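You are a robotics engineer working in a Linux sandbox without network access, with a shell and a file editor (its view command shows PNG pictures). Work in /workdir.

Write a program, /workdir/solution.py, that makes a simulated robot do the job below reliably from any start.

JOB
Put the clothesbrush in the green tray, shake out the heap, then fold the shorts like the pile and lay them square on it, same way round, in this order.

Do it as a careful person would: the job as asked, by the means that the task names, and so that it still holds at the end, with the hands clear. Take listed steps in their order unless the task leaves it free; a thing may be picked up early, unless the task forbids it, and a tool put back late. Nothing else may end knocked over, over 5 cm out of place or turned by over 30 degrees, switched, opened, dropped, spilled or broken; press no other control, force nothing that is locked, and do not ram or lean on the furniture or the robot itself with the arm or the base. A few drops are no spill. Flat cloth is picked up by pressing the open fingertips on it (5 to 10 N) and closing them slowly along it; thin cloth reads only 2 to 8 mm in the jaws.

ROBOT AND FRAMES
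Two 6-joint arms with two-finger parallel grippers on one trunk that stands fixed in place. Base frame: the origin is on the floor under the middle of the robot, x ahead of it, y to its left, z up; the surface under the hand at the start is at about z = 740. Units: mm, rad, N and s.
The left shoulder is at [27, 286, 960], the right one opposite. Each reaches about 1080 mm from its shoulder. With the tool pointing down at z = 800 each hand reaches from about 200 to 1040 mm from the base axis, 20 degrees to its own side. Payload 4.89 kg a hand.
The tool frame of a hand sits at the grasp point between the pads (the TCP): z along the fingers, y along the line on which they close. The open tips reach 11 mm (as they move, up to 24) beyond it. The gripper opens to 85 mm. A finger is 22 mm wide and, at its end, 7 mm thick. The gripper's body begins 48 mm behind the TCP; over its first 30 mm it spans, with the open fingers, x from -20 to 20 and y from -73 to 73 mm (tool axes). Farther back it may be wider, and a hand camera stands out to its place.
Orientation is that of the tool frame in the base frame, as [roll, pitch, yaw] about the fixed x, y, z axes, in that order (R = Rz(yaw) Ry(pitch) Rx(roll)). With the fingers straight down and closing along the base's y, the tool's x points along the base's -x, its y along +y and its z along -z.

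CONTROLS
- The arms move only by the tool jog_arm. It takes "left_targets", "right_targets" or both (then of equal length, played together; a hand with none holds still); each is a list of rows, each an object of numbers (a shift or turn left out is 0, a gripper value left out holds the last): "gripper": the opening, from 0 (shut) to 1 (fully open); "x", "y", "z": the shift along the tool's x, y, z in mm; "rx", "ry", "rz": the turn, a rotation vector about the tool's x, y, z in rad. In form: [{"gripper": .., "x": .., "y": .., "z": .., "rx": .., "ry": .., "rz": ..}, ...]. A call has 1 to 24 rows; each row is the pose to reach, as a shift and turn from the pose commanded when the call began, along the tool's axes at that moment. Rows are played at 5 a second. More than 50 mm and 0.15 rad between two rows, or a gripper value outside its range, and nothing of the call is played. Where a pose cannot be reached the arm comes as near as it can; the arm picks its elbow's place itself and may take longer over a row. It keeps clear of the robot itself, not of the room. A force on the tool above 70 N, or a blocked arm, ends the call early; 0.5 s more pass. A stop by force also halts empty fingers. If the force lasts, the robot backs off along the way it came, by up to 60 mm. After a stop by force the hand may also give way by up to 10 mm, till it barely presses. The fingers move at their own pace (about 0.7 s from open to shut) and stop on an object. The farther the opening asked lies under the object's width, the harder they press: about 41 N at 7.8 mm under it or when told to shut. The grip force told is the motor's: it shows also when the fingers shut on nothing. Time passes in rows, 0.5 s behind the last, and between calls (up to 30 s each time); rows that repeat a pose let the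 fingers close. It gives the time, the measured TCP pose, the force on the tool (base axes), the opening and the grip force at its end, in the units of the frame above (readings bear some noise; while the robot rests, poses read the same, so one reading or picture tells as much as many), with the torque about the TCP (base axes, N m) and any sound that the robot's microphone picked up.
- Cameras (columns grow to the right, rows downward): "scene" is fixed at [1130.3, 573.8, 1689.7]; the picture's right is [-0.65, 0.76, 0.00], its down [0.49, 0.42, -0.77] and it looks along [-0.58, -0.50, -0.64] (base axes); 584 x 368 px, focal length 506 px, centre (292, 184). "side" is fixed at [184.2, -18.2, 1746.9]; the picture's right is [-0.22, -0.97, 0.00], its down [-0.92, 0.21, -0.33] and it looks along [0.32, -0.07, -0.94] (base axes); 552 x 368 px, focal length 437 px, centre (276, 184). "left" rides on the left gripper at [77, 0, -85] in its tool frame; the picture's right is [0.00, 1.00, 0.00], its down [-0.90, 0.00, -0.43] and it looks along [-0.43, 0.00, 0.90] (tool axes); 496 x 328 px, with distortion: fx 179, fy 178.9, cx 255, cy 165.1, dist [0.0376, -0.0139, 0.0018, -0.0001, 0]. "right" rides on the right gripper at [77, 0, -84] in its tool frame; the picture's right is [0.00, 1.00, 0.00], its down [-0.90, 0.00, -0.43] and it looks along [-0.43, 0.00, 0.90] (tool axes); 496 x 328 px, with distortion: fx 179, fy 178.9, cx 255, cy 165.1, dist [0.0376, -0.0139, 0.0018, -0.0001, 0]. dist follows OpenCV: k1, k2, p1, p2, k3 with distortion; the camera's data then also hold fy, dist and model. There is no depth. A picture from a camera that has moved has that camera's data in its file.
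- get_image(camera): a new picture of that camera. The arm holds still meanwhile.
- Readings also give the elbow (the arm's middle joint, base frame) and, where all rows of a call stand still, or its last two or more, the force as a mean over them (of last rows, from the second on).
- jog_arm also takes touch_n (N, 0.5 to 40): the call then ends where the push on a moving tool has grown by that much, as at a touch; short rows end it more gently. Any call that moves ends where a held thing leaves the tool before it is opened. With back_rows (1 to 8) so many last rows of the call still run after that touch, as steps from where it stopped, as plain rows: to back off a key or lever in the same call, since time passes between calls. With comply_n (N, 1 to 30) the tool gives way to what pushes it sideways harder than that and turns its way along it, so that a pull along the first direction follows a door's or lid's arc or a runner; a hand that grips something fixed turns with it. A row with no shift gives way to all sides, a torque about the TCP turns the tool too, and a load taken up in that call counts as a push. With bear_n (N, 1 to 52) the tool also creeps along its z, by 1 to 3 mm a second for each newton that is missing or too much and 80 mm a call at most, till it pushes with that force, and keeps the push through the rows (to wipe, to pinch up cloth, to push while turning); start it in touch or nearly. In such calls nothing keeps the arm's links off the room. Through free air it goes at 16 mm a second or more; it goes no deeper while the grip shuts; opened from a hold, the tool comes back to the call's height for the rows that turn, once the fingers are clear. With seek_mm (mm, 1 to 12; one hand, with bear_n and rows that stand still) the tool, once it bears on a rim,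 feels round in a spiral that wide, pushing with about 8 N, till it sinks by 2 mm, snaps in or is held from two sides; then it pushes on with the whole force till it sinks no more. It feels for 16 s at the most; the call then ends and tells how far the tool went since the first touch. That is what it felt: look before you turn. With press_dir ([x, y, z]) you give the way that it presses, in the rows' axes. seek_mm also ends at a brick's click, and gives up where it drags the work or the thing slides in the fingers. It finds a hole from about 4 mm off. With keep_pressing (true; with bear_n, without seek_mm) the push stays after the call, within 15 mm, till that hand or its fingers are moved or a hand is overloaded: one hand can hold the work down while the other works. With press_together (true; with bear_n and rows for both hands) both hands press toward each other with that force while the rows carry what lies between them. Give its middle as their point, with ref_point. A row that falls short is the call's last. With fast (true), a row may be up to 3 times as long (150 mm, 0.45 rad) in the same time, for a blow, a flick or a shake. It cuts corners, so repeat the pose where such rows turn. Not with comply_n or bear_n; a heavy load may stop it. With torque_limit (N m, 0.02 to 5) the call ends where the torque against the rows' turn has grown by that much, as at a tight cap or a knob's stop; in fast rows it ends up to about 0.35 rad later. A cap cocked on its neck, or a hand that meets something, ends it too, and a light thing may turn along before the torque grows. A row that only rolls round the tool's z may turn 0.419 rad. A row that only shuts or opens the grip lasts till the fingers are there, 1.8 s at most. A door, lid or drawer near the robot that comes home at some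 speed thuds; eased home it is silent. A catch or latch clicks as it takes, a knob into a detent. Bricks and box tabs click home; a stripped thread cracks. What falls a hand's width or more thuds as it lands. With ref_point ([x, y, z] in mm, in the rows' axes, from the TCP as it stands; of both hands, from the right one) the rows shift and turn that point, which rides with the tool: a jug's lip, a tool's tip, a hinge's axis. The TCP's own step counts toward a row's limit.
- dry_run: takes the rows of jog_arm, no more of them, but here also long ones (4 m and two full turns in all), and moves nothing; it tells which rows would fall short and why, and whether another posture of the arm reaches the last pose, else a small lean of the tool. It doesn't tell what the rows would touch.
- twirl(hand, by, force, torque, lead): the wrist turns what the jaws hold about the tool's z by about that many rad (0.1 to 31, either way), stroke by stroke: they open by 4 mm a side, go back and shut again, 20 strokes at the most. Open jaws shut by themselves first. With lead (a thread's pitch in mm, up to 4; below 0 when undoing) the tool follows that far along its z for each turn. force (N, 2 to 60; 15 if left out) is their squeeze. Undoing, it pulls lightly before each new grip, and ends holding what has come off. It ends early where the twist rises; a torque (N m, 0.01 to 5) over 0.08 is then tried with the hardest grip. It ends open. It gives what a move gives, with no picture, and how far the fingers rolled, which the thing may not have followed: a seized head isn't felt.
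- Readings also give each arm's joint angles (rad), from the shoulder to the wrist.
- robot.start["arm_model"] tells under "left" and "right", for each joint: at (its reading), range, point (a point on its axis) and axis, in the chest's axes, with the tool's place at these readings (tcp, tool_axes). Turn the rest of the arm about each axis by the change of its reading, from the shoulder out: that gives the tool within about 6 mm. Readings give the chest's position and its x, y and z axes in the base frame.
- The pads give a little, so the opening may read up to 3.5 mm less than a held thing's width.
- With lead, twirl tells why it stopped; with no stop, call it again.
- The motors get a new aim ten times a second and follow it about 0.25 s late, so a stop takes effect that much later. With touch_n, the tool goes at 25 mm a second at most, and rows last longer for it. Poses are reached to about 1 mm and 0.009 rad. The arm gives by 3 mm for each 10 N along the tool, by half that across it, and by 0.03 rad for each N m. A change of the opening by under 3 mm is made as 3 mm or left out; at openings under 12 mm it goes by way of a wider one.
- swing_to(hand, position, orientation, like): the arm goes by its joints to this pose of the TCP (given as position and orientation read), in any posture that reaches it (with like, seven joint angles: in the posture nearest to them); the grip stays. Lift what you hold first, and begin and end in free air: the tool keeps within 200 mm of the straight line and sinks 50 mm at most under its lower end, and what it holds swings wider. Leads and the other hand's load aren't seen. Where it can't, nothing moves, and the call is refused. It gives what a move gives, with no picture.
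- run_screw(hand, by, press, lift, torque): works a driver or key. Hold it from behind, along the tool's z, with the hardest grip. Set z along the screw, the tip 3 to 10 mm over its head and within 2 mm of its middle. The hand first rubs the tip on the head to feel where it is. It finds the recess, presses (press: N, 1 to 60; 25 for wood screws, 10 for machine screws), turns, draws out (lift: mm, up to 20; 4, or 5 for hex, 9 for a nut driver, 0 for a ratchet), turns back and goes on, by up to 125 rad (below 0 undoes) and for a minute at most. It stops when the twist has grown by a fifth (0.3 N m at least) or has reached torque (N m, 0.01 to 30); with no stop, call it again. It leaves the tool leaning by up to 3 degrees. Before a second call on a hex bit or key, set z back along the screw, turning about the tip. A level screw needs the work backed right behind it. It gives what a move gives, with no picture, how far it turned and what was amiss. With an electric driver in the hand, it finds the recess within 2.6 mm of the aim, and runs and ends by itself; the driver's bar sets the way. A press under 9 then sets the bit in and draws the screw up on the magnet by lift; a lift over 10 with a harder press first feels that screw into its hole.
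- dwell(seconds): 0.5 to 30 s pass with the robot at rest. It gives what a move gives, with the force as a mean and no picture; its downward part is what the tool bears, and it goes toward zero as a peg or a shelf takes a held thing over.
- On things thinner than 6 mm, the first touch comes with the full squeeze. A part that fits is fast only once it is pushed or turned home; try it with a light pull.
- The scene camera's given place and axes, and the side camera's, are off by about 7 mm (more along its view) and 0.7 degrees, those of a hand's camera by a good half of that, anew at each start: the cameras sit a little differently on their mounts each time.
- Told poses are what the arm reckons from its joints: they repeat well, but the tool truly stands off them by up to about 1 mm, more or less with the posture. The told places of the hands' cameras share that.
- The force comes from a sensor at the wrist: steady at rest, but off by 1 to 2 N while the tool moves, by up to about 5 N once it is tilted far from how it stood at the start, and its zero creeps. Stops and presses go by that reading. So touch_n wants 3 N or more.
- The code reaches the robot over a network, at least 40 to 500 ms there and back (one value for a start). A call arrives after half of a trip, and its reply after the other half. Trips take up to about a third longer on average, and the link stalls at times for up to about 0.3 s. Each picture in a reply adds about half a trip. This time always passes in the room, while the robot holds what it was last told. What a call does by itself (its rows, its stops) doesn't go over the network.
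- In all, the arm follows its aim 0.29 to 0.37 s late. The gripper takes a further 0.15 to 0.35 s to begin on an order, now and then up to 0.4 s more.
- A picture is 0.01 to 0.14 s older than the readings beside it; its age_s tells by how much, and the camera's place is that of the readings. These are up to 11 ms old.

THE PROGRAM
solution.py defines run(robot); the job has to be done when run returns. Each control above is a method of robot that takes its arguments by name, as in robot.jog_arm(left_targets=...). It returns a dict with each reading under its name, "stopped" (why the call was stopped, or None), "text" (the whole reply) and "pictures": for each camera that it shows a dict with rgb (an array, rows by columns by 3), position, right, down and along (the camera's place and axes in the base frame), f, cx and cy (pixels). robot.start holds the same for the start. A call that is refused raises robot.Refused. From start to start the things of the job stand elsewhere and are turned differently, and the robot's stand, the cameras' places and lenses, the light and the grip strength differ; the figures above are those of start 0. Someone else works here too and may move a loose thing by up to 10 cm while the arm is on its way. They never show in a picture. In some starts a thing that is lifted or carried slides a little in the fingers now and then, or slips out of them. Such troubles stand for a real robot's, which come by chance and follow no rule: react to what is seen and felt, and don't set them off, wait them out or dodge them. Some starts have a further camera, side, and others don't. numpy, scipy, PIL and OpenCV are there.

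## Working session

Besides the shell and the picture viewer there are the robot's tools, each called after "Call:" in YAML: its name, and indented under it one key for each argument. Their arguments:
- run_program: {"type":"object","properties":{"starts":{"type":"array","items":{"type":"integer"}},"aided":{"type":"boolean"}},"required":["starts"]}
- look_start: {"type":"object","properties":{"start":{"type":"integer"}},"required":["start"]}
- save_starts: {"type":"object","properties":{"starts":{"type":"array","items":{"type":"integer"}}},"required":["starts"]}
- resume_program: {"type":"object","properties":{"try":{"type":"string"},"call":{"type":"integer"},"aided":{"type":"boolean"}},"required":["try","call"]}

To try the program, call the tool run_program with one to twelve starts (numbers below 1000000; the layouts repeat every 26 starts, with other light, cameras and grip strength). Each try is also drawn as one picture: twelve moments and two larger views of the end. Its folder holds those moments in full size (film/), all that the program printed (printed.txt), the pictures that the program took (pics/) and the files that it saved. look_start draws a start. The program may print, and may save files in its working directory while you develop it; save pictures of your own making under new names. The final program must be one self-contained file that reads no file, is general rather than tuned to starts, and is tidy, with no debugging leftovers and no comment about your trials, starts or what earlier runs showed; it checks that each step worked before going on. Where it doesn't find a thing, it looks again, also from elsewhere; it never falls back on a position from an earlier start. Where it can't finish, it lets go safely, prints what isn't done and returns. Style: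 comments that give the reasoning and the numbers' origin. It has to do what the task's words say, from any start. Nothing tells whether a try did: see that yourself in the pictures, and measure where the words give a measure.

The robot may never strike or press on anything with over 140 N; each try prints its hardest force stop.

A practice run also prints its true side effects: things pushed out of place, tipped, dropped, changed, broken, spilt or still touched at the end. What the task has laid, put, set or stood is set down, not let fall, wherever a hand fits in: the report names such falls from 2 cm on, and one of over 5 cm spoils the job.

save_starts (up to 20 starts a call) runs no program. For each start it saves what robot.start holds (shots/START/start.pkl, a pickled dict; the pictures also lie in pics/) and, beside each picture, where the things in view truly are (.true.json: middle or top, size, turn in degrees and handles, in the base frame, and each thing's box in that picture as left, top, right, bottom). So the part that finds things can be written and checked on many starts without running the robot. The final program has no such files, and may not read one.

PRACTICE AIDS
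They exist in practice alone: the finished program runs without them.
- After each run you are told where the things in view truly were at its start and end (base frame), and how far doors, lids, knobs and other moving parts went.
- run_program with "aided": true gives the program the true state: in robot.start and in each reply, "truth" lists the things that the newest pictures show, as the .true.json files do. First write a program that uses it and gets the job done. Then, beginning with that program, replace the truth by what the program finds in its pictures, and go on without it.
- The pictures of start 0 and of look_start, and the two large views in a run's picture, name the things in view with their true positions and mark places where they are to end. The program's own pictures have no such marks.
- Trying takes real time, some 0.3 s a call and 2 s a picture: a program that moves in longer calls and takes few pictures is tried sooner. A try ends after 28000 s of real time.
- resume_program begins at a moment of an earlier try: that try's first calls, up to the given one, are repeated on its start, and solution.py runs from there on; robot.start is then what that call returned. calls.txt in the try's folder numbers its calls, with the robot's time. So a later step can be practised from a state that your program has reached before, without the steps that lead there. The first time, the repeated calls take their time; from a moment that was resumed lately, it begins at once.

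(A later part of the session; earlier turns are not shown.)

```bash
cd /workdir/dev; sed -n 1,310p p3_job.py
```

```text
# --------------------------------------------------------------------- job

# The shorts lying flat, measured in pictures from above: across the waist, across the hems,
# from waist to hem, and from the hem to the crosswise fold that the pile shows.
WAIST, HEMS, LENGTH, HEM_LAYER = 385.0, 590.0, 475.0, 200.0
BOARD = 175.0  # half the side of the board under the pile, with 5 mm to spare
HIGH = np.array([720.0, 0.0, 1660.0])  # both hands reach it, and 710 mm of shorts clear the pile by 170
SWING = 28  # views this far to each side of a hanging tip give its depth
HIP = 255.0  # at table height a hand meets the robot's own beam if it comes any nearer
BITE = 30.0  # the fold along the middle is gripped this far below the waist's edge
LEAN = 8  # hands that hold a fold lean apart by this much, or their wrists would meet
EDGE = 18.0  # a 22 mm finger this far inside an edge is on the cloth despite 7 mm of error


def across(closing, freedom=0):
    """The camera's bearings for jaws that close along a bearing, give or take the freedom."""
    changes = sorted(range(-freedom, freedom + 1, 10), key=abs)
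    return [closing + change + side for change in changes for side in (90, -90)]


def together(steps):
    """A list of {hand: pose} as {hand: list of poses}."""
    return {h: [step[h] for step in steps] for h in steps[0]}


def pair(place, u, z, half, lean, trail=0, v=0):
    """Both hands on a line across the place, leaning apart, the jaws closing across hanging cloth.

    Trail points the fingers back toward the robot, where the cloth lies that they draw along.
    """
    return {h: pose_from(h, place.at(u, v + SIDE[h] * half, z),
                         turn(place.v, trail) @ tool_down(place.angle + 90 * SIDE[h], lean)) for h in HANDS}


def wheel(hand, angle, radius=0.0, hub=HIGH[2]):
    """A level hand on an upright wheel across the robot's front: 0 is its bottom, 180 its top."""
    a = np.radians(angle)
    p = level(HIGH, hub) + radius * np.array([0, SIDE[hand] * np.sin(a), -np.cos(a)])
    ahead = toward(arm_plane(hand, p))
    return np.r_[p, np.interp(angle, [0, 90, 180], [85, 70, 92]) * ahead[:2], -SIDE[hand] * min(angle, 150)]


def watch(hand, swing, z, distance):
    """The hand's camera at height z, looking level at what hangs from the other hand."""
    way = arm_plane(hand, HIGH) + swing
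    rot = tool_down(way + 180, 70)
    return pose_from(hand, level(HIGH, z) - distance * toward(way) - rot @ CAMERA, rot)


def grip_turn(hand, point, sides, aside=None, lean=0):
    """The tool's rotation for a grip with the camera toward one of those bearings, the earlier the better.

    As far as the reach allows the hand leans only about the closing line, so that both
    fingertips land together.
    """
    def cost(side, tilt):
        rot = tool_down(side, tilt)
        j = posture(hand, point + 40 * UP, rot)
        short = max(0, j["stretch"] - STRETCH) + max(0, TUCK - j["out"]) + max(0, j["twist"] - 160)
        tight = 0 if aside is None else max(0, 45 - room_between(body(hand, point + 40 * UP, rot, 60), aside))
        return abs(tilt - lean) + 0.7 * abs(wrap(side - sides[0], 180)) + 0.1 * j["twist"] + 5 * short + 2 * tight

    return tool_down(*min(((side, tilt) for side in sides for tilt in range(-40, 41, 5)), key=lambda c: cost(*c)))


class Job:
    def __init__(self, robot):
        self.robot, self.arms = robot, Arms(robot)
        self.wood = {}
        self.pile = self.table = self.left_edge = None
        self.stacked = False

    # ---- looking

    def look(self, hand):
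        picture = self.robot.get_image(camera=hand)["pictures"][hand]
        view = View(picture, self.arms.body(other(hand)), self.wood.get(hand))
        self.wood[hand] = view.wood
        return view

    def lookout(self, hand, target, height):
        """A pose whose camera has the target in the clear part of its picture, from steeply above."""
        for tilt in range(0, 65, 3):
            rot = tool_down(self.table.angle + 180, tilt)
            p = target + height * (0.06 * rot[:, 0] - rot[:, 2]) - rot @ CAMERA
            if posture(hand, p, rot)["stretch"] <= STRETCH:
                break
        return pose_from(hand, p, rot)

    def look_at(self, hand, target, height):
        self.arms.move(BRISK, grip={h: JAW_WIDTH for h in HANDS},
                       **{hand: self.lookout(hand, target, height), other(hand): parked(other(hand))})
        return self.look(hand)

    def on_table(self, points, margin=0.0):
        u, v = np.moveaxis(self.table.local(points), -1, 0)
        return (u > margin) & (u < 780 - margin) & (v < self.left_edge - margin) & (v > self.left_edge - 1150)

    def off_pile(self, points):
        return self.on_table(points, -150) & ~inside(PILE, self.pile.local(points), 22)

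    def off_board(self, point):
        """How far the point lies outside the board."""
        return np.linalg.norm(np.maximum(abs(self.pile.local(point) + 5) - BOARD + [20, 0], 0))

    def strip(self, u, z=0.0):
        """The middle of the free table left of the board."""
        return self.table.at(u, (BOARD + self.left_edge) / 2, z)

    def survey(self, shift=0):
        """Both cameras over the table from half a metre up; the pile and the table's edges in them."""
        self.arms.move(BRISK, grip={h: JAW_WIDTH for h in HANDS},
                       left=pose_from("left", np.array([560 + shift, 240, 1300.0]), tool_down(180, -6)),
                       right=pose_from("right", np.array([670 - shift, -240, 1260.0]), tool_down(180, 2)))
        views = [self.look(h) for h in HANDS]
        self.pile, score = find(views, "cloth", PILE, PILE_Z - 3, np.array([600.0, 0, 0]), 450, range(-72, 73, 6))
        if score < 0.5:
            raise Trouble("the pile is not in view")
        self.table, self.left_edge = find_table(views, self.pile)
        log('pile', self.pile.origin, self.pile.angle, score, 'table', self.table.origin, self.table.angle, self.left_edge) #DEV
        return views

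    def find_pile_again(self, view):
        """Someone may have moved it. The table's frame keeps its origin in front of the pile."""
        pile, score = find([view], "cloth", PILE, PILE_Z - 3, self.pile.origin, 140, self.pile.angle + np.arange(-36, 37, 6))
        log('pile again', pile.origin, pile.angle, score); truth(self, 'folded blue shorts') #DEV
        if score < 0.5:
            return
        if np.linalg.norm(pile.origin - self.pile.origin) < 12 and abs(pile.angle - self.pile.angle) < 3:
            pile = Place((pile.origin + self.pile.origin) / 2, (pile.angle + self.pile.angle) / 2)
        shift = self.table.local(pile.origin)[1]
        self.pile, self.table = pile, Place(self.table.at(0, shift), self.table.angle)
        self.left_edge -= shift

    # ---- handling cloth

    def pinch(self, grips, width, slack=0, shut=0):
        """Press the open fingertips on the cloth and close them along it. grips: {hand: (point, rotation)}.

        The tips touch with the TCP 18 to 23 mm up. Slack is for cloth of unknown height.
        """
        self.arms.move(BRISK, STEADY, grip={h: width for h in grips},
                       **{h: [pose_from(h, p + (z + slack) * UP, rot) for z in (110, 33)] for h, (p, rot) in grips.items()})
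        for hand in grips:
            self.close_along(hand, width, shut, slack)

    def close_along(self, hand, width, shut, slack=0):
        """The still rows give the tool time to creep down. 10 N drags the lower layers along too."""
        widths = [width] * (4 + slack // 4) + list(np.linspace(width, shut, 6)[1:])
        try:
            self.arms.call(**{hand + "_targets": [{"gripper": float(w / JAW_WIDTH)} for w in widths]},
                           bear_n=10, press_dir=[float(c) for c in -self.arms.rotation(hand)[2]])
        except Slipped:  # a fold that collapses between the closing jaws is told as a loss
            self.arms.grip([hand], shut)
        say(self, 'pinched ' + hand) #DEV

    def must_hold(self, hands, what, least=0.8):
        """Empty jaws read 0; a layer of this cloth adds about 1.2 mm."""
        for hand in hands:
            if self.arms.gap(hand) < least:
                raise Trouble(f"the {hand} hand does not hold {what}")

    def tighten(self):
        """Lift the fingertips off the table and draw them apart to a pull of 2 N; half their distance."""
        line = unit(level(self.arms.position("left") - self.arms.position("right")))
        for step in range(6):
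            rise = 12 * UP * (step == 0)
            self.arms.move(SLOW, **{h: self.arms.shifted(h, 2.5 * SIDE[h] * line + rise) for h in HANDS})
            if min(-SIDE[h] * line @ self.arms.now[h + "_contact_force"] for h in HANDS) > 2:
                break
        say(self, 'tight %d' % step) #DEV
        return self.arms.span() / 2

    def let_go(self, hands, width):
        with suppress(Slipped):
            self.arms.grip(hands, width)
        with suppress(Slipped):
            self.arms.move(STEADY, **{h: self.arms.shifted(h, 110 * unit(UP - self.arms.rotation(h)[:, 2])) for h in hands})

    def shake(self, hands, stroke):
        self.arms.move(FLICK, **{h: [self.arms.shifted(h, k * stroke) for k in (1, 1, 0, 0, 1, 1, 0)] for h in hands})

    def put_down(self):
        """Free the hands without dropping anything: what hangs is laid on the strip beside the board."""
        hanging = [h for h in HANDS if 0.5 < self.arms.gap(h) < 20 and self.arms.position(h)[2] > TABLE_Z + 75]
        holder = hanging[0] if hanging else None
        with suppress(Trouble):
            self.let_go([h for h in HANDS if h != holder], JAW_WIDTH)
        if holder is None:
            return
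        # Straight up first, so that the cloth sweeps nothing off the table.
        rise = max(0, TABLE_Z + 700 - self.arms.position(holder)[2])
        ahead = toward(arm_plane(holder, self.strip(300)))[:2]
        with suppress(Trouble):
            self.arms.move(BRISK, **{holder: self.arms.shifted(holder, rise * UP), other(holder): parked(other(holder))})
        with suppress(Trouble):
            self.arms.move(BRISK, STEADY, **{holder: [np.r_[self.strip(u, TABLE_Z + z), lean * ahead, 0]
                                                     for u, z, lean in ((380, 720, 60), (380, 400, 40), (180, 90, 10))]})
        with suppress(Trouble):
            self.let_go([holder], JAW_WIDTH)
        self.stacked = False

    # ---- the brush

    def find_thing(self, views, kind, near, radius):
        outline, z = {"brush": (BRUSH, BRUSH_TOP_Z - 2), "tray": (TRAY, TRAY_RIM_Z)}[kind]
        place, score = find(views, kind, outline, z, near, radius, range(-90, 90, 12), lambda p: self.on_table(p, 10))
        log(kind, place.origin, place.angle, score); truth(self, {'brush': 'clothesbrush', 'tray': 'green tray'}[kind]) #DEV
        if score < 0.25:
            raise Trouble(f"the {kind} is not in view")
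        return place

    def look_at_tray(self, tray):
        view = self.look_at("right", level(tray.origin, TRAY_RIM_Z), 300)
        return view, self.find_thing([view], "tray", tray.origin, 150)

    def take_brush(self, brush):
        """Look again from just above, since it may have been moved; grip its wooden back across the middle."""
        for _ in range(3):
            rot = grip_turn("right", level(brush.origin, BRUSH_GRIP_Z), across(brush.angle + 90))
            self.arms.move(BRISK, right=pose_from("right", level(brush.origin, BRUSH_GRIP_Z + 90), rot))
            last, brush = brush, self.find_thing([self.look("right")], "brush", brush.origin, 130)
            if np.linalg.norm(brush.origin - last.origin) < 12 and abs(wrap(brush.angle - last.angle, 180)) < 6:
                break
        self.arms.move(STEADY, right=pose_from("right", level(brush.origin, BRUSH_GRIP_Z + 45), rot))
        self.arms.move(SLOW, touch=12, right=pose_from("right", level(brush.origin, BRUSH_GRIP_Z), rot))
        self.arms.grip(["right"], 25)
        say(self, 'brush') #DEV
        if not 30 < self.arms.gap("right") < 48:
            raise Trouble("the brush is not in the jaws")

    def lay_brush(self, tray):
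        """Carry it 45 mm up, round the pile: should it slip, it lands upright on the bare table."""
        tilt = np.degrees(np.arcsin(self.arms.rotation("right")[2, 0]))

        def over(point, height):
            poses = [pose_from("right", level(point, BRUSH_GRIP_Z + height), tool_down(tray.angle + a, -tilt)) for a in (0, 180)]
            return min(poses, key=lambda pose: abs(pose[5]))

        here, there = self.table.local(self.arms.position("right")), self.table.local(tray.origin)
        corner = self.table.at(min(max(here[0], there[0]), 400), there[1])
        self.arms.move(STEADY, right=[self.arms.shifted("right", 45 * UP), over(corner, 45), over(tray.origin, 45)])
        log('hover contrast', contrast([self.look("right")], 'tray', TRAY, TRAY_RIM_Z, tray, 5)) #DEV
        if contrast([self.look("right")], "tray", TRAY, TRAY_RIM_Z, tray, 5) < 0.18:  # 0.3 to 0.5 where it is
            self.arms.move(STEADY, right=self.lookout("right", level(tray.origin, TRAY_RIM_Z), 260))
            tray = self.find_thing([self.look("right")], "tray", tray.origin, 150)
            self.arms.move(STEADY, right=over(tray.origin, 45))
        self.arms.move(SLOW, touch=5, right=over(tray.origin, -4))
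        say(self, 'put') #DEV
        self.let_go(["right"], 58)
        return tray

    def tidy_brush(self, attempt):
        views = self.survey(60 * (attempt % 3))
        brush, tray = (self.find_thing(views, kind, self.table.at(350, 0), 700) for kind in ("brush", "tray"))
        tray = self.look_at_tray(tray)[1]
        self.take_brush(brush)
        try:
            tray = self.lay_brush(tray)
        except Trouble:
            if self.arms.gap("right") > 30:
                self.arms.move(SLOW, touch=5, right=self.arms.shifted("right", (BRUSH_GRIP_Z - 4 - self.arms.position("right")[2]) * UP))
            raise
        view, tray = self.look_at_tray(tray)
        brush = self.find_thing([view], "brush", tray.origin, 150)
        if not inside(TRAY, tray.local(brush.at(*BRUSH.T)), 3).all():
            raise Trouble("the brush does not lie in the tray")

    # ---- shaking out

    def heap_tip(self, attempt):
        """A point in the most pointed tip of the heap, the way into the cloth, and the heap's middle."""
        for target in (self.strip(260 + 40 * (attempt % 3), TABLE_Z), self.table.at(330, 0, TABLE_Z)):
            view = self.look_at("left", target, 540)
            with suppress(Trouble):
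                patch = cloth_patch([view], target, 480, TABLE_Z + 12, self.off_pile)
                tips = [outermost(patch, toward(a)) for a in range(0, 360, 10)]
                tips = [(tip, way) for tip, way in tips if self.on_table(tip + 45 * way, 40)]
                if tips:
                    tip, way = min(tips, key=lambda t: (np.linalg.norm(patch - t[0], axis=1) < 80).sum()
                                   + 30 * max(0, 45 - self.off_board(t[0] + 45 * t[1])))
                    log('heap tip', tip, way); truth(self) #DEV
                    return level(tip + 45 * way, TABLE_Z), way, patch.mean(0)
        raise Trouble("the shorts are not in view")

    def pick_up_heap(self, attempt):
        if self.stacked:
            point, way, middle = self.pile.at(70, 60, PILE_Z), -self.pile.u, self.pile.origin
            self.look_at("left", point, 300)
        else:
            point, way, middle = self.heap_tip(attempt)
        self.pinch({"left": (point, grip_turn("left", point, across(bearing(way), 90), self.arms.body("right")))}, 60, 40)
        ahead = toward(arm_plane("left", self.strip(300)))[:2]
        self.arms.move(STEADY, left=self.arms.shifted("left", 150 * UP + 0.15 * level(middle - point)))
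        self.must_hold(["left"], "the heap")
        self.stacked = False
        self.arms.move(BRISK, left=[np.r_[level(middle, 1300), 40 * ahead, -80], np.r_[self.strip(300, 1560), 80 * ahead, -130]])
        self.arms.move(BRISK, right=self.lookout("right", level(self.pile.origin, PILE_Z), 420))
        self.find_pile_again(self.look("right"))
        self.arms.move(BRISK, left=[self.arms.pose("left"), wheel("left", 180)], right=watch("right", 0, 1170, 330))
        self.shake(["left"], -110 * UP)

    def hanging_tip(self, hand):
        """Where the lowest tip of the shorts comes to rest under the other hand."""
        plumb = Place(HIGH, arm_plane(hand, HIGH))
        heights = np.arange(880.0, 1500, 3)
        tip = lowest_tip([self.look(hand)], plumb, [0.0], heights)
        self.arms.move(BRISK, **{hand: watch(hand, -SWING, tip[2], 310)})
        slant = Place(HIGH, plumb.angle - SWING)
```

```bash
cd /workdir/dev; sed -n 310,600p p3_job.py; cat d_dev.py d_var.py d_res.py build.sh res.sh ev.sh lg.sh pick.py fake.py
```

```text
        slant = Place(HIGH, plumb.angle - SWING)
        for _ in range(6):
            view = self.look(hand)
            last, tip = tip, lowest_tip([view], slant, [0.0], heights)
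            if np.linalg.norm(tip - last) < 7:
                break
        views = [view]
        for swing in (SWING, 0):
            self.arms.move(BRISK, **{hand: watch(hand, swing, tip[2], 310)})
            views.append(self.look(hand))
        return lowest_tip(views, plumb, np.arange(-180.0, 181, 4), heights[abs(heights - tip[2] - 40) < 100])

    def take_lowest(self, hand):
        """Grip the lowest tip of what hangs from the other hand; how far below that it is."""
        for _ in range(4):
            tip = self.hanging_tip(hand)
            log('  tip', self.arms.now['t'], tip, low(self)) #DEV
            way = arm_plane(hand, tip)
            rot = tool_down(way + 180, 88)
            point = tip + 15 * UP + 3 * toward(way)
            self.arms.move(BRISK, STEADY, **{hand: [pose_from(hand, point - d * toward(way), rot) for d in (120, 0)]})
            self.arms.grip([hand], 0)
            say(self, 'took ' + hand) #DEV
            if self.arms.gap(hand) > 0.8:
                return self.arms.span()
            self.arms.grip([hand], JAW_WIDTH)
            self.arms.move(STEADY, BRISK, **{hand: [self.arms.shifted(hand, -100 * toward(way)), watch(hand, 0, tip[2], 330)]})
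        raise Trouble("the hanging tip was missed")

    def turn_wheel(self, taker, span, angles, last_hub):
        """The lower hand rises and the upper one sinks, a sixth nearer than the cloth is long."""
        hubs = np.interp(angles, [0, angles[-1]], [HIGH[2] - span / 2, last_hub])
        self.arms.move(BRISK, **together([{h: wheel(h, a if h == taker else 180 - a, 0.42 * span, hub) for h in HANDS}
                                          for a, hub in zip(angles, hubs)]))

    def take_hem_corners(self):
        """However shorts hang, an outer hem corner is lowest; hung by that one, the other is, 660 mm down."""
        taker = "right"
        for count in range(5):
            span = self.take_lowest(taker)
            log('span', span) #DEV
            if span > 630 and count > 0:
                self.turn_wheel(taker, span, [20, 55, 90], 1420)
                return
            self.turn_wheel(taker, span, [20, 55, 90, 115], 1240)
            holder, taker = taker, other(taker)
            self.arms.grip([taker], JAW_WIDTH)
            back = self.arms.shifted(taker, -90 * self.arms.rotation(taker)[:, 2])
            self.arms.move(BRISK, **{holder: [self.arms.pose(holder), wheel(holder, 180, hub=1330)],
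                                     taker: [back, watch(taker, 0, 1050, 380)]})
            self.arms.move(STEADY, **{holder: wheel(holder, 180)})
            self.must_hold([holder], "the hem's corner")
            if count > 0:
                self.shake([holder], -110 * UP)
        raise Trouble("the hem's corners were not found")

    def lay_by_hems(self):
        """Shake the shorts and lay them toward the robot, so that the waist lies flat beyond the board."""
        half = HEMS / 2 - 10
        beyond = self.table.local(self.pile.origin)[0] + BOARD + 105
        # As far left as the right hand will reach its waist corner, and never right of the pile.
        v = min(np.arange(235.0, 129, -15), key=lambda v: max(radial("right", self.table.at(beyond, v - WAIST / 2)), 930))
        lane = Place(self.table.at(0, v), self.table.angle)
        # They hang 430 mm. If the arms reach that far, the waist lands 100 mm beyond and is drawn back flat.
        far = next(u for u in np.arange(beyond + 130, 0, -10)
                   if u < 300 or reachable(pair(lane, u + 25, TABLE_Z + 500, half, 30)))
        self.arms.move(BRISK, **pair(lane, far - 240, TABLE_Z + 740, 190, 40))
        self.shake(HANDS, -110 * UP)  # hanging slack, a twisted leg can unwind
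        self.arms.move(BRISK, **pair(lane, far - 240, TABLE_Z + 620, half - 5, 30))
        self.shake(HANDS, 120 * lane.u + 40 * UP)
        self.must_hold(HANDS, "the hem's corner")
        self.arms.move(STEADY, **pair(lane, far, TABLE_Z + 500, half, 30))
        spy(self, 'hem hold %.0f %.0f' % (far, beyond), self.table) #DEV
        way = [(far - 20, 410), (far - 70, 350), ((far + beyond) / 2 - 240, 190), (max(beyond - 430, 30), 60)]
        self.arms.move(STEADY, **together([pair(lane, u, TABLE_Z + z, half, 30) for u, z in way]))
        self.let_go(HANDS, JAW_WIDTH)
        return Place(lane.at(beyond, 0), lane.angle)

    def find_waist(self, near):
        """The waist's corners, a place in the middle of its edge, and the view that shows them."""
        view = self.look_at("left", near.at(-235, 0, TABLE_Z), 560)
        patch = cloth_patch([view], near.at(-170, 0), 450, TABLE_Z + 4, self.off_pile)
        along = near.u
        for _ in range(2):
            aside = np.cross(UP, along)
            corners = {h: outermost(patch, unit(along + 0.8 * SIDE[h] * aside))[0] for h in HANDS}
            along = np.cross(unit(corners["left"] - corners["right"]), UP)
        waist = Place((corners["left"] + corners["right"]) / 2, bearing(along))
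        width = np.linalg.norm(corners["left"] - corners["right"])
        u, v = waist.local(patch).T
        edge = np.array([u[abs(v - at) < 12].max(initial=-99) for at in (-120, -60, 0, 60, 120)])
        log('waist', self.table.local(corners['left']), self.table.local(corners['right']), 'width', width, 'edge', edge); truth(self, place=self.table) #DEV
        if not WAIST - 60 < width < WAIST + 35 or abs(edge).max() > 40:
            raise Trouble("the waist does not lie open")
        return corners, Place(waist.at(edge[2], 0), waist.angle), view

    def behind_edge(self, place, half):
        """How far behind the table's near edge both hands may sink to its height."""
        return next(back for back in range(80, 0, -5) if back == 25
                    or min(place.at(-back, s * half)[0] for s in (1, -1)) >= HIP)

    def spread(self, corners, waist):
        """Shake the shorts by the waist and draw them over the table's edge, which wipes the legs flat."""
        points = {h: level(corners[h] - 28 * waist.u - SIDE[h] * 14 * waist.v, TABLE_Z) for h in HANDS}
        log('off board', self.off_board(points['right'])) #DEV
        self.pinch({h: (points[h], grip_turn(h, points[h], across(waist.angle, 40))) for h in HANDS}, 50)
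        self.must_hold(HANDS, "the waist's corner")
        # The gap between the legs is to lie beside the board, the waist's middle in the right hand's reach.
        between = self.table.at(50, BOARD + 65)
        end = min(self.table.at(480, np.arange(BOARD + 65, -50, -10)), key=lambda p: max(radial("right", p), 985))
        lane = Place(end, bearing(end - between))
        near = -np.linalg.norm(end - between) - 50
        edge = Place(lane.at(near, 0), self.table.angle)
        half = min(self.arms.span() / 2 - 12, 160)
        self.arms.move(STEADY, BRISK, **together([{h: self.arms.shifted(h, 100 * UP - 40 * waist.u) for h in HANDS},
                                                 pair(edge, 200, TABLE_Z + 590, half, 30, v=-60)]))
        self.must_hold(HANDS, "the waist's corner")
        self.arms.move(SLOW, touch=5, **pair(edge, 200, TABLE_Z + 590, WAIST / 2, 30, v=-60))
        half = self.arms.span() / 2 - 8
        say(self, 'stretched %.0f' % half) #DEV
        self.shake(HANDS, 120 * edge.u + 40 * UP)
        spy(self, 'waist hold', self.table) #DEV
        back = self.behind_edge(edge, half)
        self.arms.move(BRISK, BRISK, BRISK, STEADY, **together(
            [pair(edge, -80, TABLE_Z + 570, half, 25, 20), pair(edge, -80, TABLE_Z + 350, half, 25, 28),
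             pair(edge, -back, TABLE_Z + 130, half, 25, 35), pair(lane, near + 20, TABLE_Z + 100, half, 25, 30),
             pair(lane, -110, TABLE_Z + 90, half, 25), pair(lane, -25, TABLE_Z + 40, half, 25)]))
        log('hands mid', self.table.local((self.arms.position("left") + self.arms.position("right")) / 2), 'slant', lane.angle - self.table.angle) #DEV
        self.let_go(HANDS, 50)
        return lane

    # ---- folding

    def leg_gap(self, view, waist):
        """The middle and width of the bare gap between the legs, as near the hems as the jaws span it."""
        v = np.arange(-110.0, 111, 2)
        for length in np.arange(LENGTH - 45, LENGTH - 100, -10):
            points = waist.at(-length + np.arange(-12.0, 13, 6)[:, None], v[None], TABLE_Z + 4)
            labels, count = ndimage.label(shows([view], "cloth", points)[0].min(0) < 0.5)
            runs = [v[labels == k] for k in range(1, count + 1) if k not in labels[[0, -1]]]
            log('  gap', length, [(r.mean(), np.ptp(r) + 2) for r in runs]) #DEV
            for run in runs:
                middle = waist.at(-length, run.mean(), TABLE_Z)
                if 25 < np.ptp(run) < JAW_WIDTH - 10 and abs(run.mean()) < 50 and self.on_table(middle, 15):
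                    return middle, np.ptp(run) + 2
        raise Trouble("the legs do not lie side by side")

    def take_centre_line(self, lane):
        """The left hand pinches the inner edges of both legs together, the right one the waist's middle."""
        _, waist, view = self.find_waist(lane)
        between, width = self.leg_gap(view, waist)
        middle = waist.at(-BITE, 0, TABLE_Z)
        line = bearing(between - middle)
        log('between', self.table.local(between), width, 'off board', self.off_board(between), 'A', self.table.local(middle)) #DEV
        rot = grip_turn("left", between, [line])
        # One stroke draws the legs together; only a second one has cloth enough under it to grip.
        self.pinch({"left": (between, rot)}, JAW_WIDTH, shut=JAW_WIDTH - width)
        with suppress(Slipped):
            self.arms.grip(["left"], self.arms.gap("left") + 4)
        with suppress(Slipped):
            self.arms.move(STEADY, left=self.arms.shifted("left", 22 * UP))
        self.arms.grip(["left"], 56)
        self.arms.move(STEADY, left=pose_from("left", between + 30 * UP, rot))
        self.close_along("left", 56, 0)
        self.must_hold(["left"], "both legs", 2.5)
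        self.pinch({"right": (middle, grip_turn("right", middle, line + 180 + np.r_[0, -10, -20]))}, 76)
        self.must_hold(["right"], "front and back of the waist", 4.3)

    def swing_round(self, half, middle, z, angle):
        """Lift a line that is held right hand far, left hand near, and turn it to lie across the robot's front."""
        right, left = self.arms.position("right"), self.arms.position("left")
        here, first = (right + left) / 2, angle + wrap(bearing(left - right) - 90 - angle)
        last = pair(Place(middle, angle), 0, z, half, LEAN)
        steps = [{h: self.arms.shifted(h, 110 * UP) for h in HANDS}]
        for k in (0.25, 0.5, 0.75, 1):
            place = Place(here + (middle - here) * k, first + (angle - first) * k)
            height = np.interp(k, [0, 0.5], [here[2] + 110, z])
            steps.append({h: np.r_[place.at(0, SIDE[h] * half, height), (1 - k) * steps[0][h][3:] + k * last[h][3:]]
                          for h in HANDS})
        self.arms.move(STEADY, **steps[0])
        say(self, 'lifted') #DEV
        self.arms.move(STEADY, **together(steps[1:]))
        self.must_hold(HANDS, "the fold")

    def fold_lengthwise(self):
        """Lifted by the centre line the halves fall together; they are laid down over the table's edge.

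        Gives the place where the crosswise fold is to meet the centre line, u toward the hems.
        """
        half = self.tighten()
        v = min(np.arange(BOARD + 90, BOARD + 50, -5), key=lambda v: max(radial("right", self.table.at(310, v)), 945))
        lane = Place(self.table.at(0, v - (LENGTH - HEM_LAYER) + BITE + half), self.table.angle)
        self.swing_round(half, lane.at(170, 0), TABLE_Z + 400, lane.angle)
        spy(self, 'ridge hold', self.table) #DEV
        way = [(-70, 380, 15), (-min(70, self.behind_edge(lane, half)), 140, 35), (30, 115, 35), (220, 95, 40), (315, 58, 40)]
        steps = [pair(lane, u, TABLE_Z + z, half, LEAN, trail) for u, z, trail in way]
        steps[-1]["left"][2] -= 20  # the hems lie on the table,
        steps[-1]["right"][2] += 14  # the waist on the pile
        self.arms.move(BRISK, BRISK, STEADY, **together(steps))
        say(self, 'laid half') #DEV
        self.must_hold(HANDS, "the fold")
        self.let_go(HANDS, 36)
        return Place(self.table.at(330, v), lane.angle + 90)

    def find_crease(self, near):
        """Check the half-folded shorts; both ends of the line where they are to be folded across."""
        view = self.look_at("left", near.at(20, 160, TABLE_Z), 450)
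        u, v = near.local(cloth_patch([view], near.at(60, 150), 350, TABLE_Z + 6, self.off_pile)).T
        hems = np.array([u[abs(v - at) < 4].max(initial=-99) for at in range(50, 271, 20)])
        crease = np.median(hems) - HEM_LAYER
        sides = np.array([(v[abs(u - crease - at) < 10].min(initial=999), v[abs(u - crease - at) < 10].max(initial=-999))
                          for at in (0, 60, 120, 170)])
        log('half', hems, 'crease', crease, 'sides', sides); truth(self, place=near) #DEV
        if abs(crease) > 45 or np.ptp(hems) > 45 or abs(np.ptp(sides, axis=1) - 272).max() > 35:
            raise Trouble("the halves do not lie on each other")
        return near.at(crease, sides[0, 0] + EDGE, TABLE_Z + 3), near.at(crease, sides[0, 1] - EDGE, TABLE_Z + 3)

    def stack(self, far, near):
        """Lifted by the crease the shorts fold themselves; drawn over the pile, the longer waist end lies on top."""
        line = bearing(near - far)
        self.pinch({"right": (far, grip_turn("right", far, [line + 180], lean=10)),
                    "left": (near, grip_turn("left", near, [line], lean=10))}, 60)
        self.must_hold(HANDS, "all layers", 4.5)
        half = self.tighten()
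        v = PILE[:, 1].min() + EDGE + half
        self.swing_round(half, self.pile.at(-60, v), PILE_Z + 340, self.pile.angle)
        spy(self, 'crease hold', self.pile) #DEV
        # The ends land 60 mm short and are drawn on; the crease ends 12 mm beyond the fingers.
        way = [(-200, 320, 0), (-200, 200, 20), (-120, 150, 28), (0, 90, 40), (100, 40, 40), (PILE[:, 0].max() - 12, 28, 40)]
        self.stacked = True
        self.arms.move(STEADY, **together([pair(self.pile, u, PILE_Z + z, half, LEAN, trail, v) for u, z, trail in way]))
        say(self, 'laid on pile') #DEV
        self.must_hold(HANDS, "the fold")
        self.let_go(HANDS, 36)

    def check_stack(self):
        view = self.look_at("right", level(self.pile.origin, PILE_Z), 400)
        over, rough = judge_stack(view, self.pile)
        log('STACK over', over, 'rough', rough); truth(self, place=self.pile); self.robot.get_image(camera='scene') #DEV

    def fold_shorts(self, attempt):
        self.pick_up_heap(attempt)
        self.take_hem_corners()
        lane = self.lay_by_hems()
        for last in (False, False, True):
            corners, waist, _ = self.find_waist(lane)
            try:
                lane = self.spread(corners, waist)
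                self.take_centre_line(lane)
                break
            except Trouble as trouble:
                log('TROUBLE inner', trouble) #DEV
                if last:
                    raise
                self.put_down()
        self.stack(*self.find_crease(self.fold_lengthwise()))
        self.check_stack()

    def keep_trying(self, step, attempts):
        """Run a step until its checks pass. Gives the last trouble, or None."""
        for attempt in range(attempts):
            try:
                step(attempt)
                return None
            except Trouble as trouble:
                why = str(trouble)
                say(self, 'TROUBLE ' + why) #DEV
                self.put_down()
        return why


def run(robot):
    job = Job(robot)
    start_dev(job) #DEV
    return script(job) #DEV

import time
LOG=open('log.txt','w'); T0=time.time(); LAST={}; VAR={}
def log(*a):
    print(*[np.round(x,2 if abs(x).max()<=1 else 0).tolist() if isinstance(x,np.ndarray) else round(float(x),2) if isinstance(x,(float,np.floating)) else x for x in a],file=LOG,flush=True)
def say(job,m):
    n=job.arms.now; log(m,'t=%.0f wall=%.0f'%(n['t'],time.time()-T0),*[(h[0],[round(x) for x in n[h+'_position']],n[h+'_contact_force'],n[h+'_finger_gap']) for h in HANDS])
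def truth(job,name='blue work shorts',place=None):
    T=LAST.get('truth') or []
    for t in T if isinstance(T,list) else T['things']:
        if t['name']==name:
            if 'own_corners' not in t: log('   TRUE',name,t['centre'],t['yaw']); return True
            C=np.array(t['own_corners']+[t['neck']])
            if place: C=np.c_[place.local(C),C[:,2]]
            log('   TRUE',C,'open',t['lies_open'],'top',t['top_z']); return True
def spy(job,m,place=None):
    say(job,m)
    for c in ('scene','side'):
        if c in job.robot.start['pictures'] or c=='scene':
            job.robot.get_image(camera=c)
            if truth(job,place=place): break
class Tap:
    def __init__(s,r): s.r=r; s.start=r.start; s.Refused=r.Refused
    def get_image(s,**k):
        r=s.r.get_image(**k); LAST['truth']=r.get('truth'); return r
    def jog_arm(s,**k):
        r=s.r.jog_arm(**k)
        for l in r['text'].split('\n'):
            if 'out of reach' in l: log('!!',l[:220])
        if 'bear_n' in k and VAR.get('text'): log(r['text'][:900])
        if r['stopped']: log('stopped:',r['stopped'][:110])
        return r
    def __getattr__(s,n): return getattr(s.r,n)
def start_dev(job):
    job.robot=job.arms.robot=Tap(job.robot); k=variant(job.robot)
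    VAR.update(variants(k),k=k); log('variant',k)
def low(job):
    T=LAST.get('truth') or []
    for t in T if isinstance(T,list) else T['things']:
        if 'own_corners' in t:
            C=np.array(t['own_corners']); i=C[:,2].argmin(); return 'true %d %s'%(i,C[i].tolist())
def restore(job,line):
    import re
    x=[float(v) for v in re.findall(r'-?\d+\.?\d*',line)]
    job.pile=Place(x[0:2],x[3]); job.table=Place(x[5:7],x[8]); job.left_edge=x[9]; job.strip=(175+job.left_edge)/2
def variants(k): return {}
def script(job):
    try:
        why = job.keep_trying(job.tidy_brush, 4)
        if why is None: why = job.keep_trying(job.fold_shorts, VAR.get('attempts', 2))
        say(job, 'END %s' % why)
    except Exception:
        import traceback
        log(traceback.format_exc())
def variants(k):
    return dict(v0=(215,240)[k%2], single=[(20,14,60),(30,14,50)][k//2%2], length=(400,430,450)[k%3], bite=(40,52)[k//6%2], pitch=(30,45)[k//3%2],
                bite2=(44,60)[k%2], pitch2=(30,45)[k//2%2],
                path=[[(-215,330,0),(-215,190,.5),(-120,150,.7),(0,90,1),(100,40,1),(118,30,1)],[(-137,300,0),(-120,250,.3),(-60,185,.6),(30,100,1),(100,45,1),(118,30,1)]][k//4%2])
def script(job):
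    job.tidy_brush(job.survey())
    job.find_hem_corners()
    lane = job.lay_by_hems()
    corners, waist = job.waist_corners(lane, job.look_at("left", lane.at(280, 0, TABLE_Z), 560))
    lane = job.spread(corners, waist)
    view = job.look_at("left", lane.at(240, 0, TABLE_Z), 520)
    corners, waist = job.waist_corners(lane, view)
    near = job.fold_lengthwise(waist, view)
    job.stack(*job.find_half(near))
    job.look_at("right", job.pile.at(0, 0, PILE_Z), 420)
    truth(job, place=job.pile); spy(job, 'end', job.pile)

def variant(r):
    import os
    for k in range(100):
        try: os.mkdir('/tmp/var_e%d'%k); return k
        except FileExistsError: pass
def script(job):
    VAR.update(pitch2=40,bear=10,lean2=8,pull2=2,bite2=70,rows=5,path=[(-200,320,0),(-200,200,.5),(-120,150,.7),(0,90,1),(90,40,1),(108,28,1)])
    VAR.update([dict(bite2=85),dict(bite2=60,path=[(-150,290,0.3),(-120,245,.5),(-60,180,.7),(30,100,1),(90,45,1),(114,28,1)])][VAR['k']])
    restore(job,'pile [548.0, -209.0, 0.0] 0.7 0.78 table [342.0, -209.0, 0.0] -0.34 554.0')
    job.look("left")
    near=Place(job.table.at(330,265),job.table.angle+90)
    job.stack(*job.find_half(near))
    job.look_at("right", job.pile.at(0, 0, PILE_Z), 420)
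    truth(job, place=job.pile); job.robot.get_image(camera='scene')
#!/bin/bash
# dev build
cd /workdir/dev
(cat p0_head.py p1_arms.py p2_sight.py p3_job.py d_dev.py d_var.py; echo "def variant(r): return 0") > ../solution.py
python3 -m py_compile ../solution.py
#!/bin/bash
cd /workdir/dev
cat p0_head.py p1_arms.py p2_sight.py p3_job.py d_dev.py d_res.py > ../solution.py
python3 -m py_compile ../solution.py
#!/bin/bash
# ev.sh RUN : one line of events per start
for d in $(ls -d /workdir/runs/$1_start* | sort -t t -k3 -n); do echo -n "$(basename $d | sed 's/.*start//'): "; grep -E '^(TROUBLE|END|STACK|Traceback|hem hold|waist hold|ridge hold|crease hold|span)' $d/log.txt | sed -E -e 's/ wall=.*//' -e 's/\.0\b//g' -e 's/^span ([0-9]+).*/\1/' -e 's/hem hold.* t=/H/' -e 's/waist hold t=/W/' -e 's/ridge hold t=/R/' -e 's/crease hold t=/C/' -e 's/TROUBLE/!/' | tr '\n' ';' ; echo; done
#!/bin/bash
# lg.sh RUN pattern starts...
r=$1; p=$2; shift; shift
for s in "$@"; do echo "== $s"; grep -E "$p" /workdir/runs/${r}_start$s/log.txt | sed -e 's/\.0\b//g' -e "s/[(),']//g" -e 's/  */ /g' -e 's/ wall=[0-9]*//' -E -e 's/\] \[[-0-9. ]*\] ([0-9.]+)/] \1/g' | cut -c1-170; done
import sys,os,glob,re
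from tools import *
# pick.py RUN starts which : pictures that follow scene pictures. which = letters of H,W,R,C ; shows scene (s) and/or next hand picture
run,starts,which=sys.argv[1:4]; show=os.environ.get('S','n'); H=int(os.environ.get('H',250)); ims=[]
for s in starts.split(','):
    s,_,only=s.partition(':')
    d=f'../runs/{run}_start{s}/'; fs=[f for f in sorted(glob.glob(d+'pics/*.png')) if '/000_' not in f]
    ev=[l[0].upper() for l in open(d+'log.txt') if re.match('hem hold|waist hold|ridge hold|crease hold|STACK',l)]
    sc=[i for i,f in enumerate(fs) if 'scene' in f]; n=0
    for e,i in zip(ev,sc):
        if e not in which: continue
        n+=1
        if only and str(n) not in only: continue
        nxt=[f for f in fs[i+1:] if 'scene' not in f and 'side' not in f][:1] if e!='S' else [fs[i-1]]
        for f in ([fs[i]] if 's' in show else [])+(nxt if 'n' in show or 'o' in show else []):
            im=cv2.imread(f)
            if 'o' in show and 'scene' not in f:
                p=load(f); R=float(os.environ.get('R',330)); al=p['along']-.42*p['down']; c=p['position']+al*(745-p['position'][2])/al[2]
                im=og(p,float(os.environ.get('Z',750)),c[0]-R,c[0]+R,c[1]-R,c[1]+R,2*R/H)
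            elif 'scene' not in f and 'c' in show: im=im[:230,70:430]
            im=np.uint8(255*(im/255.)**.8); cv2.putText(im,f's{s} {e}{n} '+os.path.basename(f)[:3],(5,im.shape[0]-8),0,.55,(0,0,255),2); ims.append(im)
sheet(ims,int(os.environ.get('C',5)),'../v/a.png',h=H)
"""Kinematic stand-in for the robot: draws flat polygons, to catch crashes and reach/clearance faults offline."""
import sys,pickle,json,glob,traceback,os
from stats import truth as true_of
os.makedirs('/tmp/fake',exist_ok=True)
src=open('../solution.py').read()
TR={n:true_of(n) for n in range(26)}
os.chdir('/tmp/fake'); exec(src)
sys.path.insert(0,'/workdir/dev'); from kin import Chain
class Fake:
    class Refused(Exception): pass
    def __init__(s,n):
        s.start=pickle.load(open(f'/workdir/shots/{n}/start.pkl','rb')); s.now=dict(s.start); s.T=TR[n]; s.minroom=1e9; s.rowsn=0; s.low=1e9
        s.ch={h:Chain(s.start,h) for h in HANDS}; s.q={h:np.array(s.start[h+'_joint angles'])[s.ch[h].idx] for h in HANDS}; s.bad=[]
    def jog_arm(s,**k):
        n=dict(s.now); lim=(150,.45) if k.get('fast') else (50,.15); P={}
        for h in HANDS:
            if h+'_targets' not in k: continue
            p=np.array(n[h+'_position']); R=Rotation.from_euler('xyz',n[h+'_orientation']).as_matrix(); last=(np.zeros(3),Rotation.identity()); P[h]=[]
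            assert 1<=len(k[h+'_targets'])<=24
            for r in k[h+'_targets']:
                d=np.array([r.get(c,0) for c in 'xyz']); w=Rotation.from_rotvec([r.get('r'+c,0) for c in 'xyz'])
                if np.linalg.norm(d-last[0])>lim[0] or (last[1].inv()*w).magnitude()>lim[1]: s.bad.append(('ROW',h,np.linalg.norm(d-last[0]).round(),round((last[1].inv()*w).magnitude(),2),(p+R@d).round()))
                last=d,w
                if 'gripper' in r: n[h+'_finger_gap']=max(85*r['gripper'],3)
                s.q[h],e=s.ch[h].ik(p+R@d,R@w.as_matrix(),s.q[h])
                if e>.01: s.bad.append(('IK',h,(p+R@d).round(),np.degrees(s.q[h]).round()))
                P[h].append(body(h,p+R@d,R@w.as_matrix(),n[h+'_finger_gap']))
            n[h+'_position']=(p+R@d-(8*UP if 'bear_n' in k else 0)).tolist(); n[h+'_orientation']=Rotation.from_matrix(R@w.as_matrix()).as_euler('xyz').tolist()
            m=len(k[h+'_targets'])
        A=Arms(s); A.now=s.now
        for i in range(m):
            b=[P[h][i] if h in P else A.body(h) for h in HANDS]; r=room_between(*b)
            if r<s.minroom: s.minroom=r; s.where=[x[-1,:3].round() for x in b]
        n['t']+=.2*m+.8; n['stopped']=None; n['text']=''; s.now=n; return n
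    def get_image(s,camera): return {'pictures':{camera:None}}
if __name__=='__main__':
  exec(open('/workdir/dev/fake_eyes.py').read())
  for n in map(int,sys.argv[1:]) if len(sys.argv)>1 else range(26):
    r=Fake(n); CUR['r']=r; CUR['n']=n; CUR['k']=0
    variant=lambda r:n
    try: run(r); e=''
    except Exception as x: e=traceback.format_exc().split('\n'); e=[l.strip()[-60:] for l in e if ', in ' in l][2:]+e[-2:]
    print(n,'t=%.0f room=%.0f'%(r.now['t'],r.minroom),r.where,r.bad[:3],e)
```

```bash
cd /workdir/dev; ./ev.sh 026; cat pm.py tools.py | head -80; ./lg.sh 026 'STACK|TRUE.*open' 6 | tail -3
```

```text
0: 522;658;H120;W166;! inner the waist does not lie open;! the waist does not lie open t=183;503;668;H274;! the shorts are not in view t=286;END the shorts are not in view t=289;
1: 545;676;! stopped in row 7 (left hand): the held thing left the tool; the commanded pose is now the measured one t=101;550;665;H192;W223;! inner the right hand does not hold front and back of the waist;! the waist does not lie open t=274;END the waist does not lie open t=276;
2: 539;670;H111;! inner the left hand cannot reach [1167.  168.  850.];! the waist does not lie open t=128;543;618;636;H244;! the waist does not lie open t=257;END the waist does not lie open t=260;
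3: 527;656;H97;! the waist does not lie open t=108;582;694;H186;! the waist does not lie open t=199;END the waist does not lie open t=202;
6: 554;693;H101;W133;! inner the waist does not lie open;! the waist does not lie open t=150;601;671;H240;! inner the right hand does not hold the waist's corner;W317;R368;C404;STACK over [21, 19, -4, -16] rough 12.53;END None t=415;
7: 330;666;H124;W158;R232;! the halves do not lie on each other t=245;456;522;668;H372;W409;! inner the waist does not lie open;! the waist does not lie open t=431;END the waist does not lie open t=434;
8: 512;631;H112;! the waist does not lie open t=124;316;657;H245;W277;! inner the legs do not lie side by side;W320;! inner the waist does not lie open;! the waist does not lie open t=337;END the waist does not lie open t=340;
9: 450;533;539;541;689;H176;W208;! stopped in row 11 (right hand): the held thing left the tool; the commanded pose is now the measured one t=260;485;697;H345;W375;R428;C463;STACK over [1, -9, 0, -12] rough 9.04;END None t=474;
13: 541;664;H98;W136;R190;C227;STACK over [-3, -5, -6, -12] rough 9.25;END None t=238;
14: 560;678;H93;W123;R178;C207;STACK over [5, -1, -8, -12] rough 10.95;END None t=218;
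17: 549;657;H117;W151;R211;C250;STACK over [1, 1, 14, -4] rough 8.51;END None t=263;
24: 457;560;654;H144;W180;! inner stopped in row 20 (left hand): the held thing left the tool; the commanded pose is now the measured one;! the waist does not lie open t=205;569;659;H294;W328;R385;! the left hand does not hold all layers t=413;END the left hand does not hold all layers t=418;
import sys,re,glob,os
from tools import *
from stats import truth
run=sys.argv[1]; rows=[]
for s in sys.argv[2:]:
    d=f'../runs/{run}_start{s}/'; fs=sorted(glob.glob(d+'pics/*scene.png'))
    ev=['0']+[l[0].upper() for l in open(d+'log.txt') if re.match('hem hold|waist hold|ridge hold|crease hold|STACK',l)]
    c=truth(int(s)%26)['folded blue shorts']['centre']; ims=[]
    for e,f in list(zip(ev,fs))[:9]:
        im=og(load(f),781,c[0]-220,c[0]+220,c[1]-220,c[1]+220,2,1000); im=np.uint8(255*(im/255.)**.7)
        cv2.rectangle(im,(30,41),(190,179),(0,255,255),1); cv2.putText(im,f's{s} {e}',(5,212),0,.55,(0,0,255),2); ims.append(im)
    rows+=ims+[0*ims[0]]*(9-len(ims))
sheet(rows,9,'../v/a.png')
import json, numpy as np, cv2, glob, os
from sheet2 import ortho
def load(f):
    f=f[:-4] if f.endswith('.png') else f
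    p={k:(np.array(v) if isinstance(v,list) else v) for k,v in json.load(open(f+'.json')).items()}
    p['rgb']=cv2.imread(f+'.png')[:,:,::-1].copy(); return p
def grid(im,x1,y1,s,step=100):
    im=im.copy()
    for x in range(int(x1//step*step),int(x1-im.shape[0]*s),-step):
        r=int((x1-x)/s); cv2.line(im,(0,r),(8,r),(0,255,255),1); cv2.putText(im,str(x),(10,r+4),0,.4,(0,255,255))
        for y in range(int(y1//step*step),int(y1-im.shape[1]*s),-step):
            cv2.circle(im,(int((y1-y)/s),r),1,(0,255,255),-1)
    for y in range(int(y1//step*step),int(y1-im.shape[1]*s),-step):
        c=int((y1-y)/s); cv2.putText(im,str(y),(c-12,12),0,.4,(0,255,255))
    return im
def og(p,z,x0,x1,y0,y1,s,step=100): return grid(ortho(p,z,float(x0),x1,float(y0),y1,s),x1,y1,s,step)
def sheet(ims,cols,out,h=None):
    ims=[cv2.imread(i) if isinstance(i,str) else i for i in ims]
    if h: ims=[cv2.resize(i,(int(i.shape[1]*h/i.shape[0]),h),interpolation=cv2.INTER_AREA if h<i.shape[0] else cv2.INTER_CUBIC) for i in ims]
    H=max(i.shape[0] for i in ims); W=max(i.shape[1] for i in ims); rows=-(-len(ims)//cols)
    o=np.zeros((rows*H,cols*W,3),np.uint8)
    for k,i in enumerate(ims): o[k//cols*H:k//cols*H+i.shape[0],k%cols*W:k%cols*W+i.shape[1]]=i
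    cv2.imwrite(out,o)
 TRUE [[1 94 949] [-29 92 899] [-93 39 851] [-87 14 839] [-88 -129 827]] open 0.09 top 1124
STACK over [21 19 -4 -16] rough 12.53
 TRUE [[-31 126 783] [-82 110 782] [-143 49 806] [-152 14 797] [-160 -133 761]] open 0.3 top 815
```

```bash
cd /workdir/dev; S=o R=230 Z=790 H=330 C=3 python3 pick.py 026 6,9,13,14,17 S; ls ../runs/026_start6 ../runs/026_start6/film
```

```text
../runs/026_start6:
calls.txt
film
film.png
log.txt
pics
printed.txt
solution.py

../runs/026_start6/film:
00_0s.png
01_24s.png
02_57s.png
03_82s.png
04_101s.png
05_133s.png
06_150s.png
07_200s.png
08_240s.png
09_313s.png
10_368s.png
11_415s.png
```

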